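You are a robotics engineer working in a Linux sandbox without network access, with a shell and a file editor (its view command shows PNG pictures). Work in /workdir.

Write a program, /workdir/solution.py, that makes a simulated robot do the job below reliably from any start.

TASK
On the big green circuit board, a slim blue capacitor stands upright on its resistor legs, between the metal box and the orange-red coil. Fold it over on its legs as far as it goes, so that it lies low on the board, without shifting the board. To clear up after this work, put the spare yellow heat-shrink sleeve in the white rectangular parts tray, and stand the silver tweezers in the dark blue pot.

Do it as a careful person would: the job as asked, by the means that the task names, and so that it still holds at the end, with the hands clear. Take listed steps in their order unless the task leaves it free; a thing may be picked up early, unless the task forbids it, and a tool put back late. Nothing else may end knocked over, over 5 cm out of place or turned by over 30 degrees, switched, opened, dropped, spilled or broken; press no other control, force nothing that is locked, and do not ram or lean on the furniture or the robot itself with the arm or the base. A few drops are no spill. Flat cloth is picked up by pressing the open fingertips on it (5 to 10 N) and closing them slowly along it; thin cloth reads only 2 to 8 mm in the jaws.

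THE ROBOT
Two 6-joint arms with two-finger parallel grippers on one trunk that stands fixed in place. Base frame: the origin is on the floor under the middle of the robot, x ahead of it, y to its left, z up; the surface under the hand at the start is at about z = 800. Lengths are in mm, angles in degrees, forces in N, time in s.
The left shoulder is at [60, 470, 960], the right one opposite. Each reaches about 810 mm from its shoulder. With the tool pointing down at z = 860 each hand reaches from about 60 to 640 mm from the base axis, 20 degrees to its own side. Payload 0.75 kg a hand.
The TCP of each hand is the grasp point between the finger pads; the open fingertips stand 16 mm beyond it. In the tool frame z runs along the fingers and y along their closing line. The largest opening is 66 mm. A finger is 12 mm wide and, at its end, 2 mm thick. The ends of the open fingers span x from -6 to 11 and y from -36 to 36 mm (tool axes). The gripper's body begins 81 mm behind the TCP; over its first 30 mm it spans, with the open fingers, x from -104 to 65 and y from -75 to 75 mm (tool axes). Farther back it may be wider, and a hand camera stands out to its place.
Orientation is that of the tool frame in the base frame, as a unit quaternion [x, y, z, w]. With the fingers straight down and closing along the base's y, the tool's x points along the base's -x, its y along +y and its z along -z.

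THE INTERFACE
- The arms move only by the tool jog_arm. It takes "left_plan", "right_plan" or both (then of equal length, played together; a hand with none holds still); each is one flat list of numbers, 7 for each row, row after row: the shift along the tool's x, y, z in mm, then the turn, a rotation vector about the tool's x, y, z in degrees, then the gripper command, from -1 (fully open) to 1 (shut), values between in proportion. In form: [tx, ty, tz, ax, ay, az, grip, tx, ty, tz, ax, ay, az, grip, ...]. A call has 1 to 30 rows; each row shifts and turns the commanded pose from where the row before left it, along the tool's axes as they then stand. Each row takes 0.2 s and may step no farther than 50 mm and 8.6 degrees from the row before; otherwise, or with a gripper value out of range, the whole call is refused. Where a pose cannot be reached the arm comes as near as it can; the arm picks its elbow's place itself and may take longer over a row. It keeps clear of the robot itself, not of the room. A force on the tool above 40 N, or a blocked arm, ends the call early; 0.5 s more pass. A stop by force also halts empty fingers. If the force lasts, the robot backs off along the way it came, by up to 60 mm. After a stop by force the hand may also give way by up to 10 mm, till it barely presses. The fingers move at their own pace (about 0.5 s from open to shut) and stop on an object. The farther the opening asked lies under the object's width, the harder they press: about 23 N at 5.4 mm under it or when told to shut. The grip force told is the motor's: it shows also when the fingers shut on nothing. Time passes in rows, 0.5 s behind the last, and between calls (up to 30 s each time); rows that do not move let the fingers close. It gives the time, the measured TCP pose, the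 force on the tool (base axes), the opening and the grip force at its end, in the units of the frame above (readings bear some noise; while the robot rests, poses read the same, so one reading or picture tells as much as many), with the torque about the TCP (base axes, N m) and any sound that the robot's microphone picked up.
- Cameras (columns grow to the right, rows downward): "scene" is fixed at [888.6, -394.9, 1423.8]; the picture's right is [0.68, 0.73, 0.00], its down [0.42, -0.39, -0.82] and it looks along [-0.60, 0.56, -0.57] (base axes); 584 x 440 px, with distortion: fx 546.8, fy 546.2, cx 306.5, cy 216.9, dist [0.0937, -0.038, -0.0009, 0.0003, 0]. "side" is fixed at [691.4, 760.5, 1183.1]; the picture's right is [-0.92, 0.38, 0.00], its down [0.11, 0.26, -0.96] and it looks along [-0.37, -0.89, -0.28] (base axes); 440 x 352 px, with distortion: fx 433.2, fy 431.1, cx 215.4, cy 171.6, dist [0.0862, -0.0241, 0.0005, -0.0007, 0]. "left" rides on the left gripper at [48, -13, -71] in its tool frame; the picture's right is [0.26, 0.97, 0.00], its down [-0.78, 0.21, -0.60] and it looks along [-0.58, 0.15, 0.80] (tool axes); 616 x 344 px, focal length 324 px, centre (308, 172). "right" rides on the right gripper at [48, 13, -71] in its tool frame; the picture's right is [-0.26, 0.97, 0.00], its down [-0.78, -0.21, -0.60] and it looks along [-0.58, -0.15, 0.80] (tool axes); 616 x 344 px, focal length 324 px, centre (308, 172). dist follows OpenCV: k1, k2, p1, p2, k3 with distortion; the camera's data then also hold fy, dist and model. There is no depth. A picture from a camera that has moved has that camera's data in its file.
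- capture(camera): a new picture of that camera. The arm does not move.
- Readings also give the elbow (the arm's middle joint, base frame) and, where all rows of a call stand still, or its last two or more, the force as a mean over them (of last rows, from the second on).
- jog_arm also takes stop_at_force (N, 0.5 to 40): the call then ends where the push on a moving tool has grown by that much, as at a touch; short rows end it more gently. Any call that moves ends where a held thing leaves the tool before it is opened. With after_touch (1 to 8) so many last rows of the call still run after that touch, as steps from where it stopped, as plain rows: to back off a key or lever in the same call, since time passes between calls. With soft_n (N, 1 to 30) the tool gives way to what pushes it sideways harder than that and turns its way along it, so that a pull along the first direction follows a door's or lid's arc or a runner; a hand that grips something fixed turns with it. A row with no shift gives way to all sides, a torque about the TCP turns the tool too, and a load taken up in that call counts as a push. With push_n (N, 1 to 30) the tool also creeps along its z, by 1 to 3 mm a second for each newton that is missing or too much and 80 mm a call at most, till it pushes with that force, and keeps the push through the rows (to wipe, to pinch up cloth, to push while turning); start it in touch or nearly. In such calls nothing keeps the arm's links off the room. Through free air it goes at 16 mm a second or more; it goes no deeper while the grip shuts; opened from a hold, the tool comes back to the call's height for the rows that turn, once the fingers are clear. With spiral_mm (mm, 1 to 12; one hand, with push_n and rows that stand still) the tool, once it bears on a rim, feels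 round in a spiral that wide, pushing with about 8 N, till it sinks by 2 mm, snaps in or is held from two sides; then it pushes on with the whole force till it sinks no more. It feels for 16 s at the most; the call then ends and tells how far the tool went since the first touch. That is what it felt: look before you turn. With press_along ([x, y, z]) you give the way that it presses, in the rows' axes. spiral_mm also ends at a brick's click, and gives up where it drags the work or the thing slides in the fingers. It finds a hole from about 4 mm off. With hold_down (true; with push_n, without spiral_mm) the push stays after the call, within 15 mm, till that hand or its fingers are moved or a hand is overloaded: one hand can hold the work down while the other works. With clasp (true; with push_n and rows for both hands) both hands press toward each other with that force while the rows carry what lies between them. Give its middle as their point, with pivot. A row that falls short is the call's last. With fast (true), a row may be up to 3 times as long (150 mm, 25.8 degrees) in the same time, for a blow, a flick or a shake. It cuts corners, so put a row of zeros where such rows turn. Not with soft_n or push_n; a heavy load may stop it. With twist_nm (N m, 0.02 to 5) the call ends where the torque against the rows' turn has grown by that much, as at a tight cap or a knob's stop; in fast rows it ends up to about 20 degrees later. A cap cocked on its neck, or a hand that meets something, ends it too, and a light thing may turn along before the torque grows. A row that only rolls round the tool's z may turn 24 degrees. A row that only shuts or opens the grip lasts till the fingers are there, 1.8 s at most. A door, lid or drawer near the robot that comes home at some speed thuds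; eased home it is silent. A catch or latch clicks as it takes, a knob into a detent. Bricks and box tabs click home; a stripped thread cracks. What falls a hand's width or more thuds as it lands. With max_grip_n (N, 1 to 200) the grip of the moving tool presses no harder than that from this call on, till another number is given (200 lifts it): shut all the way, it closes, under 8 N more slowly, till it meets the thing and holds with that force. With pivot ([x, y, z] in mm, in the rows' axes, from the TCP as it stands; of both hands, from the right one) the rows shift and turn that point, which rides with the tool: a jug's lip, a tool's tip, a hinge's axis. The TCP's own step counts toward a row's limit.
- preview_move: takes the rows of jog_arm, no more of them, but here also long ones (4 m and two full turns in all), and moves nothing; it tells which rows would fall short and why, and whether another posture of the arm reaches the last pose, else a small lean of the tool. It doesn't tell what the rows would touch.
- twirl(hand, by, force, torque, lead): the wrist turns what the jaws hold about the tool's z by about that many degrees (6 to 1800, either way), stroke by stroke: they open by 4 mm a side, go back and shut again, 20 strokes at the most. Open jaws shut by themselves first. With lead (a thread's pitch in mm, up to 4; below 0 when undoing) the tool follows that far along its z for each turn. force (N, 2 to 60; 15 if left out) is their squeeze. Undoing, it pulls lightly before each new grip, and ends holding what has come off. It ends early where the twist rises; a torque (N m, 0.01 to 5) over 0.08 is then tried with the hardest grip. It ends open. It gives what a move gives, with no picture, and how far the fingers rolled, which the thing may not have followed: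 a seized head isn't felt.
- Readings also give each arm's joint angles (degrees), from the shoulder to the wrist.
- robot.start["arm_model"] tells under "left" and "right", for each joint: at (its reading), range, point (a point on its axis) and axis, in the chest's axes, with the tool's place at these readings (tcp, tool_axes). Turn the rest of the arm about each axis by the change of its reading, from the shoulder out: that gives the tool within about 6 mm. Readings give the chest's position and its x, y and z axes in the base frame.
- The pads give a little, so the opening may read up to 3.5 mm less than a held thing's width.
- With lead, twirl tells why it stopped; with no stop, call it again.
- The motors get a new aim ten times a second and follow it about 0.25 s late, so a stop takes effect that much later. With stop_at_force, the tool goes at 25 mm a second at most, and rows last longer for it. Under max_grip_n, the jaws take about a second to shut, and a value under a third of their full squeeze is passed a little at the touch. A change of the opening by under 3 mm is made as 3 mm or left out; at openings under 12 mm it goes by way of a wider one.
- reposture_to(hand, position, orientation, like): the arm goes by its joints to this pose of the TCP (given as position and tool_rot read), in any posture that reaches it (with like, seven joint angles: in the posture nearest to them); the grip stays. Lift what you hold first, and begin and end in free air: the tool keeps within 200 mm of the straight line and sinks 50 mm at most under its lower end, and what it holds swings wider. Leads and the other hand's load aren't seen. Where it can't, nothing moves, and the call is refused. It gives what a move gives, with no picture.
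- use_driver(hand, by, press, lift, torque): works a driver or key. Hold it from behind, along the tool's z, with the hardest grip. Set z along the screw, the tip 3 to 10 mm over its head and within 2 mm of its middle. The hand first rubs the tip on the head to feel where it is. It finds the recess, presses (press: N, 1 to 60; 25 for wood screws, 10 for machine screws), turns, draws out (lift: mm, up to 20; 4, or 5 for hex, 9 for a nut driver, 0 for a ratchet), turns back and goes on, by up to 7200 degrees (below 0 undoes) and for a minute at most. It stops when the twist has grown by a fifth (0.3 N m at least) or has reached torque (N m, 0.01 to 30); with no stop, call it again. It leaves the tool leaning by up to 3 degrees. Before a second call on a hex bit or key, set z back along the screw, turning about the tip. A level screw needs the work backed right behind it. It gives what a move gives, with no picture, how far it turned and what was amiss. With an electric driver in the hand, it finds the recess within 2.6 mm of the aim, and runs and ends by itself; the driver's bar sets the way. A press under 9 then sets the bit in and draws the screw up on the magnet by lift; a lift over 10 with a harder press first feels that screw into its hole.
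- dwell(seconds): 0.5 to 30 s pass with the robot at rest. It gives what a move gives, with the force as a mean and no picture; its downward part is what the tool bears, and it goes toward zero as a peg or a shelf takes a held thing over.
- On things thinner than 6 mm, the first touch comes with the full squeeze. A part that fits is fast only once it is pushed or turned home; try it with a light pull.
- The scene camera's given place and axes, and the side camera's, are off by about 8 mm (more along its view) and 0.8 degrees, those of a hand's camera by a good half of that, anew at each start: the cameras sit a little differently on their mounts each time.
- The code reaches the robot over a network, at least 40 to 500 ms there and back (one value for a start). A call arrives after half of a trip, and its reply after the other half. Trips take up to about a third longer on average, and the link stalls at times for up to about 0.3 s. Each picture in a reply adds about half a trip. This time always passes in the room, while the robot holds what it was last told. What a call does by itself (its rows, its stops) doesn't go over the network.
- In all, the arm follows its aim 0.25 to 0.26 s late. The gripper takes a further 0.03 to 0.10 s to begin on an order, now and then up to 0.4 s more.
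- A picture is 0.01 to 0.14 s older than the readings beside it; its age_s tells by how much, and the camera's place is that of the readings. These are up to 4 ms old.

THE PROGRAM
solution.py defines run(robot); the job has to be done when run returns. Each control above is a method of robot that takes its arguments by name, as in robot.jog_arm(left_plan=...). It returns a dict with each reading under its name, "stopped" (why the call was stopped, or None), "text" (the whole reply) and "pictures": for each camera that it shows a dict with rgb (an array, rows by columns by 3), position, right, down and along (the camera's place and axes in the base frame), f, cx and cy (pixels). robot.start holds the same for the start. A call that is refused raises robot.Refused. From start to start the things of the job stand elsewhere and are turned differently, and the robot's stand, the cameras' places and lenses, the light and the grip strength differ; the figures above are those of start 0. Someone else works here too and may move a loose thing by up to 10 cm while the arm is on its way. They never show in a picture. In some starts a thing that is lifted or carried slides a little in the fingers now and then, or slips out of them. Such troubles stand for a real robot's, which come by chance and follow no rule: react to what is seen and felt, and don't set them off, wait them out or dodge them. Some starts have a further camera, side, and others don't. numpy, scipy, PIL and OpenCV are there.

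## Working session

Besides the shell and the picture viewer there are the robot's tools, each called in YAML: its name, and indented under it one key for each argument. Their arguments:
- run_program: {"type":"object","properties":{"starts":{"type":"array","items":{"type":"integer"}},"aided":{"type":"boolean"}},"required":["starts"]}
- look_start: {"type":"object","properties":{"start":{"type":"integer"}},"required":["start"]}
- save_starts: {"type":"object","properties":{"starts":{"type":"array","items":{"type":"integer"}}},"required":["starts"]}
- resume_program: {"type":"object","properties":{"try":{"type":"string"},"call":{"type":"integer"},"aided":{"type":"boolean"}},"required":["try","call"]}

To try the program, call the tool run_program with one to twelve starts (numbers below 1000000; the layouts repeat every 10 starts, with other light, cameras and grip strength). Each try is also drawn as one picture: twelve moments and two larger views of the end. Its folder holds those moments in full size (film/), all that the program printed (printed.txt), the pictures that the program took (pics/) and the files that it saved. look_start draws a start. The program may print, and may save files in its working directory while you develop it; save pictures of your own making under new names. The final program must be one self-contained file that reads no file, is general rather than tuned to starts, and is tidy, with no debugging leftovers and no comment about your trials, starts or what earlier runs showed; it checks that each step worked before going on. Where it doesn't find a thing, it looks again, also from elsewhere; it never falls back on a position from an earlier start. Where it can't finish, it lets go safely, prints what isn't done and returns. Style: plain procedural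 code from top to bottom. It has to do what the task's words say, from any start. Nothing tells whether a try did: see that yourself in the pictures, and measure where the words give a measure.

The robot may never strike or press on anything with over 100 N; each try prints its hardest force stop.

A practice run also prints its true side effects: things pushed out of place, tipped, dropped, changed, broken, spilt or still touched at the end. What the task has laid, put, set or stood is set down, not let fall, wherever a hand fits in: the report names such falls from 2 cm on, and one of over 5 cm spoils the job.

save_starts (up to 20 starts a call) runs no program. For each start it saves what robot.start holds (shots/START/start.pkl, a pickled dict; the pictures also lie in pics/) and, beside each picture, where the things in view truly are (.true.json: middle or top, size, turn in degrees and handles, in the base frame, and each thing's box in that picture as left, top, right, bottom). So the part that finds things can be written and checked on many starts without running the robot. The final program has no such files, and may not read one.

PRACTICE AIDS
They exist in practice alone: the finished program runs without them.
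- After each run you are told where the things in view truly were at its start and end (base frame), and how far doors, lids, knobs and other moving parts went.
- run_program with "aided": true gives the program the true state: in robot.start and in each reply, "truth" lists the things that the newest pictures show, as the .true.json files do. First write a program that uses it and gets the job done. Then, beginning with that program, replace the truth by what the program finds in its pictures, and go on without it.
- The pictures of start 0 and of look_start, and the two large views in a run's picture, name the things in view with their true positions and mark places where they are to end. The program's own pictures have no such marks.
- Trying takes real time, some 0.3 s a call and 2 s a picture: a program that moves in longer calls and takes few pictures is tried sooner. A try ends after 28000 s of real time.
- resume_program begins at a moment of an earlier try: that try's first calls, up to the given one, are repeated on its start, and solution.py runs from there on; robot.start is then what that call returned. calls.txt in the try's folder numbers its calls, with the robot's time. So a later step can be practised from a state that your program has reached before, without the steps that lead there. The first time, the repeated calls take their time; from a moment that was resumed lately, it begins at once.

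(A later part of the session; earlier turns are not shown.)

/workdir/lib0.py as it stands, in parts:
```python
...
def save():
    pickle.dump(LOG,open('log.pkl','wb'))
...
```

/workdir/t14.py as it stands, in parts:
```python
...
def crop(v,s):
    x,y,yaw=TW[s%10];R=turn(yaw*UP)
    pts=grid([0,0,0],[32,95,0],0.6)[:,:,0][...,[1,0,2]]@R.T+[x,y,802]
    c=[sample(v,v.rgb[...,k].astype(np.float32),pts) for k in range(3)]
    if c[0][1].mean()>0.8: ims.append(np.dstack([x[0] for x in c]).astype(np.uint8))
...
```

View /workdir/runs/080_start603/film.png

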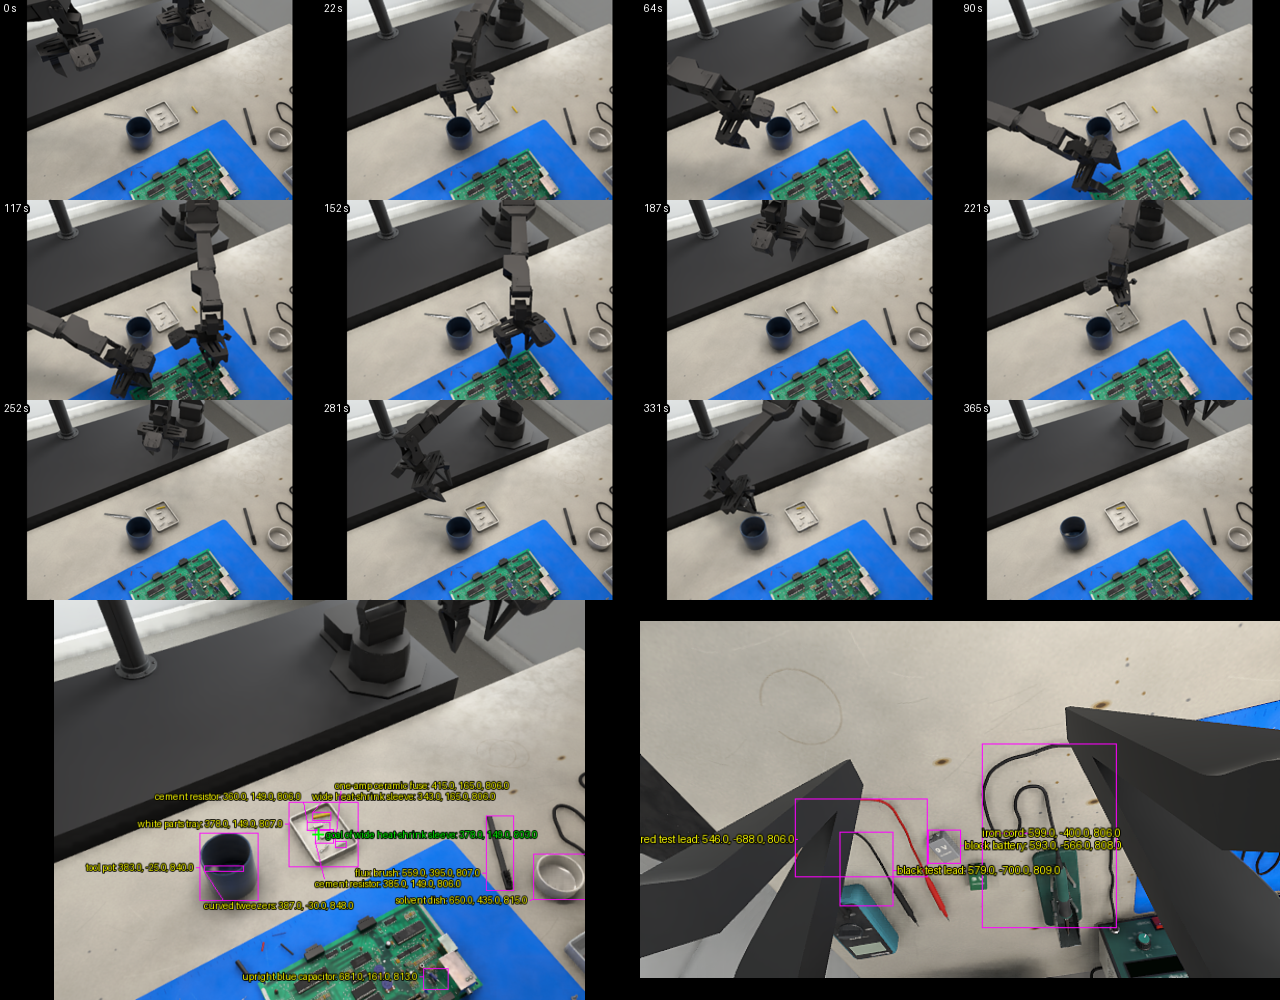

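View /workdir/runs/080_start601/film.png

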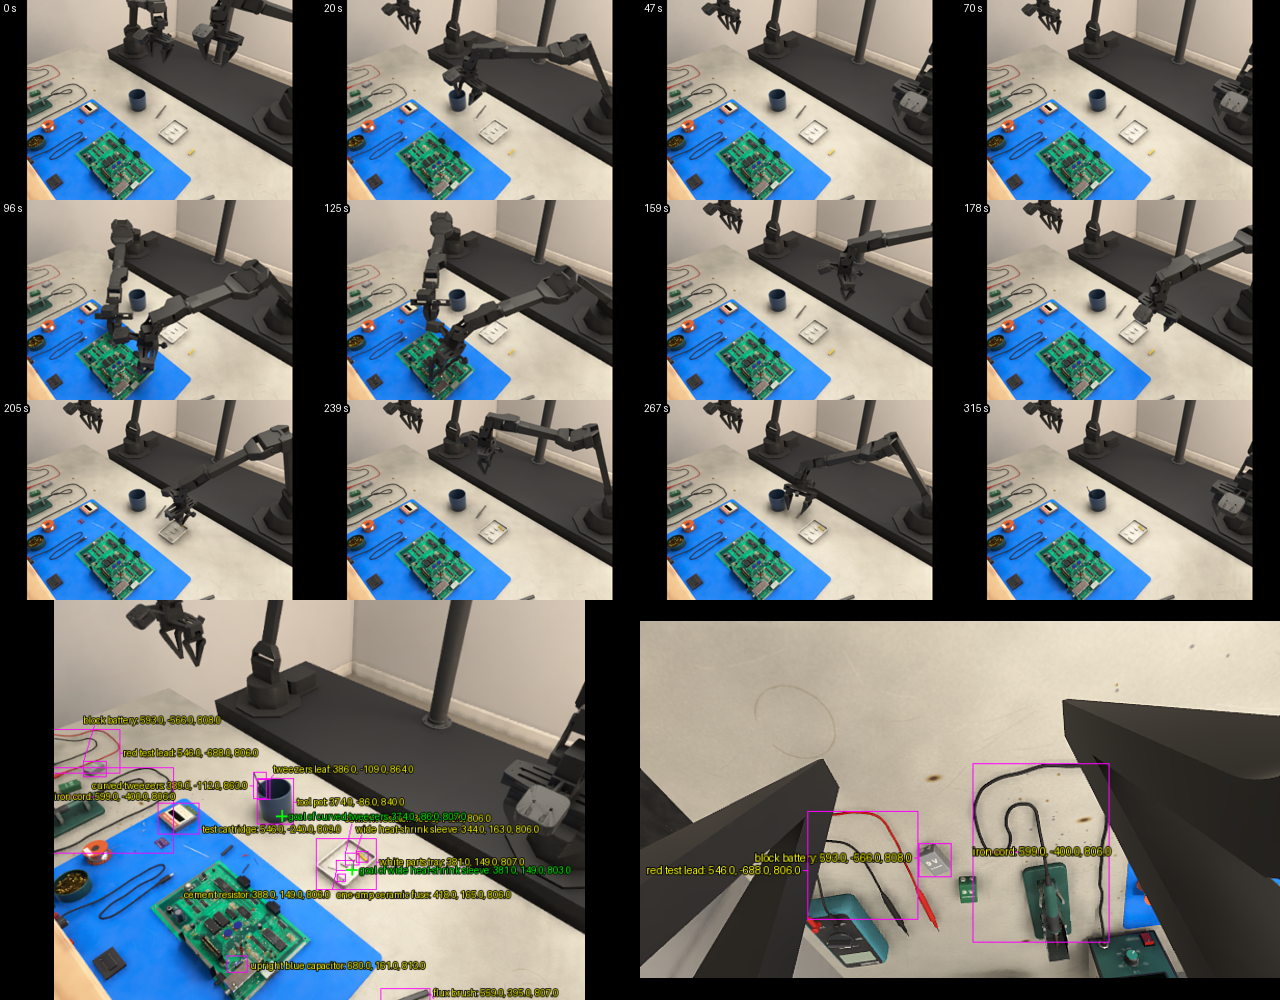

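```bash
cd /workdir && cat runs/080_start603/calls.txt | cut -c1-160 | head -120; ls runs/080_start603/pics runs/080_start603/film; cmp runs/080_start603/solution.py solution.py && echo same
```

```text
1 0.3 s capture
2 0.8 s capture
3 6.5 s jog_arm
4 9.8 s jog_arm
5 10.3 s capture
6 13.8 s jog_arm
7 14.1 s capture
8 17.6 s jog_arm
9 18.0 s capture
10 21.9 s jog_arm
11 22.2 s capture
12 28.7 s jog_arm
13 29.1 s capture
14 33.4 s jog_arm
15 33.8 s capture
16 37.7 s jog_arm
17 38.1 s capture
18 48.6 s jog_arm
19 49.0 s capture
20 49.6 s capture
21 55.6 s jog_arm
22 56.0 s capture
23 59.4 s jog_arm
24 59.7 s capture
25 63.6 s jog_arm
26 64.0 s capture
27 67.7 s jog_arm
28 68.1 s capture
29 75.2 s jog_arm
30 75.6 s capture
31 76.2 s capture
32 83.0 s jog_arm
33 83.4 s capture
34 89.9 s jog_arm
35 91.8 s jog_arm
36 94.3 s jog_arm
37 94.7 s capture
38 96.9 s jog_arm
39 98.8 s jog_arm
40 104.5 s jog_arm
41 104.9 s capture
42 108.9 s jog_arm
43 110.8 s jog_arm
44 115.4 s jog_arm
45 117.3 s jog_arm
46 119.4 s jog_arm
47 121.4 s jog_arm
48 124.2 s jog_arm
49 128.9 s jog_arm
50 131.4 s jog_arm
51 133.4 s jog_arm
52 135.8 s jog_arm
53 137.7 s jog_arm
54 143.8 s jog_arm
55 147.3 s jog_arm
56 147.7 s capture
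57 152.1 s jog_arm
58 152.4 s capture
59 156.4 s jog_arm
60 156.9 s capture
61 163.1 s jog_arm
62 163.6 s capture
63 164.2 s capture
64 169.9 s jog_arm
65 170.3 s capture
66 171.5 s capture
67 175.8 s jog_arm
68 176.2 s capture
69 176.7 s capture
70 181.6 s jog_arm
71 181.9 s capture
72 186.3 s jog_arm
73 186.6 s capture
74 187.4 s capture
75 191.7 s jog_arm
76 192.1 s capture
77 196.4 s jog_arm
78 196.7 s capture
79 198.1 s capture
80 200.4 s jog_arm
81 203.1 s jog_arm
82 205.0 s jog_arm
83 206.6 s jog_arm
84 208.3 s jog_arm
85 209.8 s jog_arm
86 211.3 s jog_arm
87 213.5 s jog_arm
88 215.8 s jog_arm
89 221.5 s jog_arm
90 221.9 s capture
91 224.7 s jog_arm
92 226.4 s jog_arm
93 228.1 s jog_arm
94 229.6 s jog_arm
95 231.2 s jog_arm
96 232.9 s jog_arm
97 235.3 s jog_arm
98 237.3 s jog_arm
99 241.8 s jog_arm
100 242.2 s capture
101 243.3 s capture
102 246.8 s jog_arm
103 247.2 s capture
104 250.6 s jog_arm
105 251.0 s capture
106 252.1 s capture
107 256.4 s jog_arm
108 256.8 s capture
109 257.5 s capture
110 262.3 s jog_arm
111 262.7 s capture
112 263.2 s capture
113 272.7 s jog_arm
114 273.1 s capture
115 280.3 s jog_arm
116 280.6 s capture
117 284.5 s jog_arm
118 284.8 s capture
119 290.7 s jog_arm
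120 291.1 s capture
runs/080_start603/film:
00_0s.png
01_22s.png
02_64s.png
03_90s.png
04_117s.png
05_152s.png
06_187s.png
07_221s.png
08_252s.png
09_281s.png
10_331s.png
11_365s.png

runs/080_start603/pics:
000_left.json
000_left.png
000_right.json
000_right.png
000_scene.json
000_scene.png
000_side.json
000_side.png
001_scene.json
001_scene.png
002_side.json
002_side.png
006_left.json
006_left.png
009_left.json
009_left.png
011_left.json
011_left.png
014_left.json
014_left.png
017_left.json
017_left.png
019_left.json
019_left.png
022_left.json
022_left.png
025_scene.json
025_scene.png
026_side.json
026_side.png
029_right.json
029_right.png
031_right.json
031_right.png
034_right.json
034_right.png
036_right.json
036_right.png
039_scene.json
039_scene.png
040_side.json
040_side.png
043_right.json
043_right.png
048_right.json
048_right.png
054_left.json
054_left.png
074_left.json
074_left.png
077_left.json
077_left.png
079_left.json
079_left.png
082_scene.json
082_scene.png
083_side.json
083_side.png
085_left.json
085_left.png
086_scene.json
086_scene.png
088_scene.json
088_scene.png
089_side.json
089_side.png
091_left.json
091_left.png
094_left.json
094_left.png
095_scene.json
095_scene.png
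097_scene.json
097_scene.png
099_scene.json
099_scene.png
100_left.json
100_left.png
113_scene.json
113_scene.png
124_left.json
124_left.png
125_scene.json
125_scene.png
127_left.json
127_left.png
129_left.json
129_left.png
130_scene.json
130_scene.png
132_left.json
132_left.png
133_scene.json
133_scene.png
135_scene.json
135_scene.png
136_side.json
136_side.png
138_left.json
138_left.png
141_scene.json
141_scene.png
143_scene.json
143_scene.png
145_left.json
145_left.png
146_scene.json
146_scene.png
148_left.json
148_left.png
149_scene.json
149_scene.png
151_left.json
151_left.png
153_scene.json
153_scene.png
155_scene.json
155_scene.png
156_left.json
156_left.png
167_scene.json
167_scene.png
176_left.json
176_left.png
same
```

```bash
cd /workdir && sed -n 110,170p runs/080_start603/calls.txt | tr '\n' ';'; python3 -c "
from PIL import Image, ImageDraw
import json
d='runs/080_start603/pics/'
n=['141','143','146','149','153','155','167']
W=Image.new('RGB',(4*400,2*380))
for i,k in enumerate(n):
    im=Image.open(d+k+'_scene.png').convert('RGB').crop((80,100,380,385)).resize((400,380))
    ImageDraw.Draw(im).text((5,5),k,fill=(255,255,0))
    W.paste(im,((i%4)*400,(i//4)*380))
W.save('pot603.png')
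"
```

```text
110 262.3 s jog_arm;111 262.7 s capture;112 263.2 s capture;113 272.7 s jog_arm;114 273.1 s capture;115 280.3 s jog_arm;116 280.6 s capture;117 284.5 s jog_arm;118 284.8 s capture;119 290.7 s jog_arm;120 291.1 s capture;121 292.2 s capture;122 296.8 s jog_arm;123 297.2 s capture;124 297.9 s capture;125 301.6 s jog_arm;126 302.0 s capture;127 309.2 s jog_arm;128 309.6 s capture;129 313.5 s jog_arm;130 313.9 s capture;131 315.1 s capture;132 318.7 s jog_arm;133 322.2 s jog_arm;134 324.0 s jog_arm;135 325.7 s jog_arm;136 327.4 s jog_arm;137 329.2 s jog_arm;138 331.2 s jog_arm;139 336.6 s jog_arm;140 339.3 s jog_arm;141 339.6 s capture;142 343.7 s jog_arm;143 345.9 s jog_arm;144 347.6 s jog_arm;145 351.4 s jog_arm;146 353.4 s jog_arm;147 355.6 s jog_arm;148 359.1 s jog_arm;149 359.5 s capture;150 365.1 s jog_arm;
```

View /workdir/pot603.png

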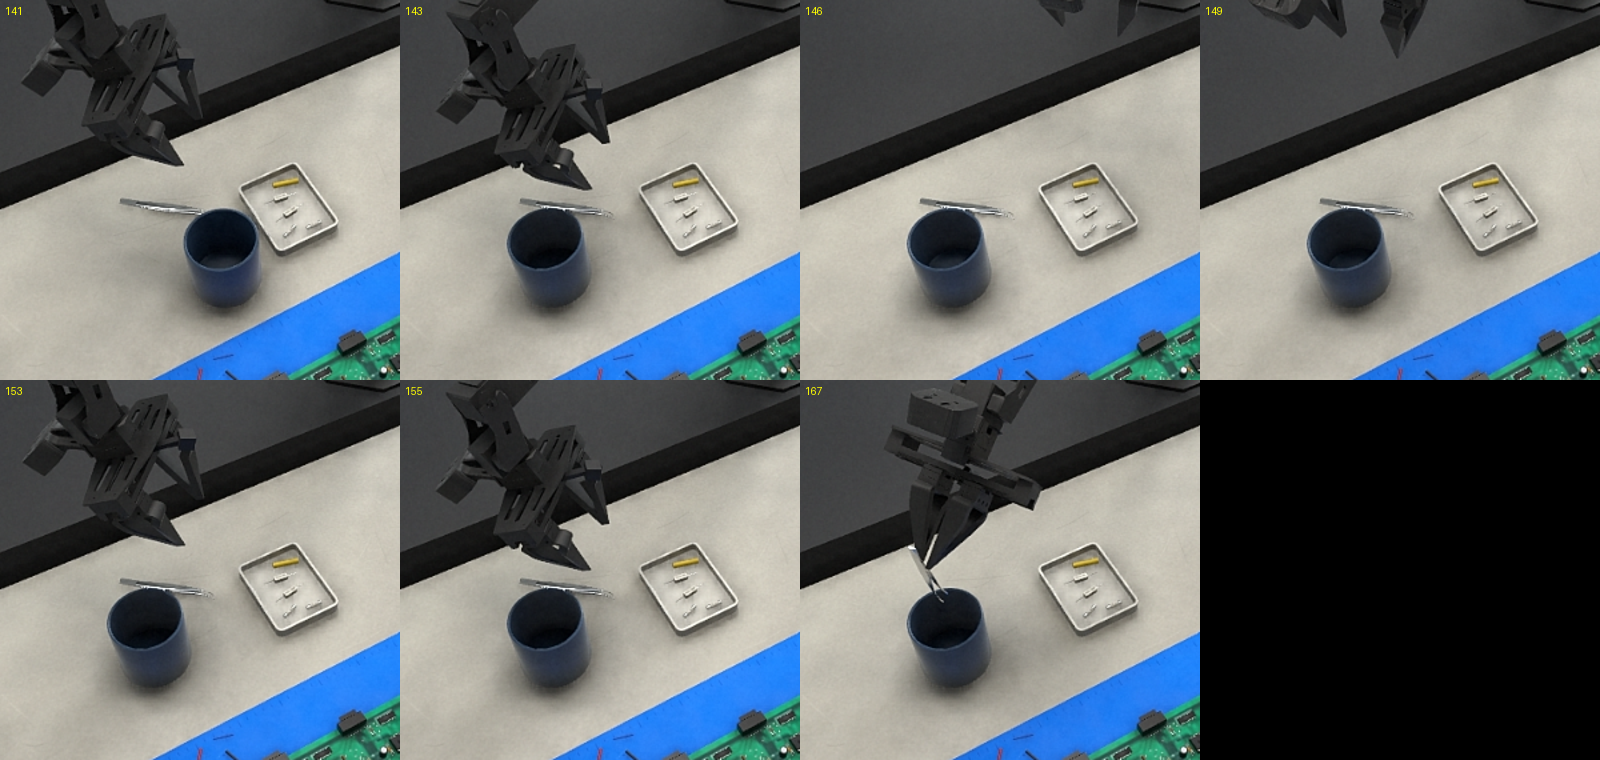

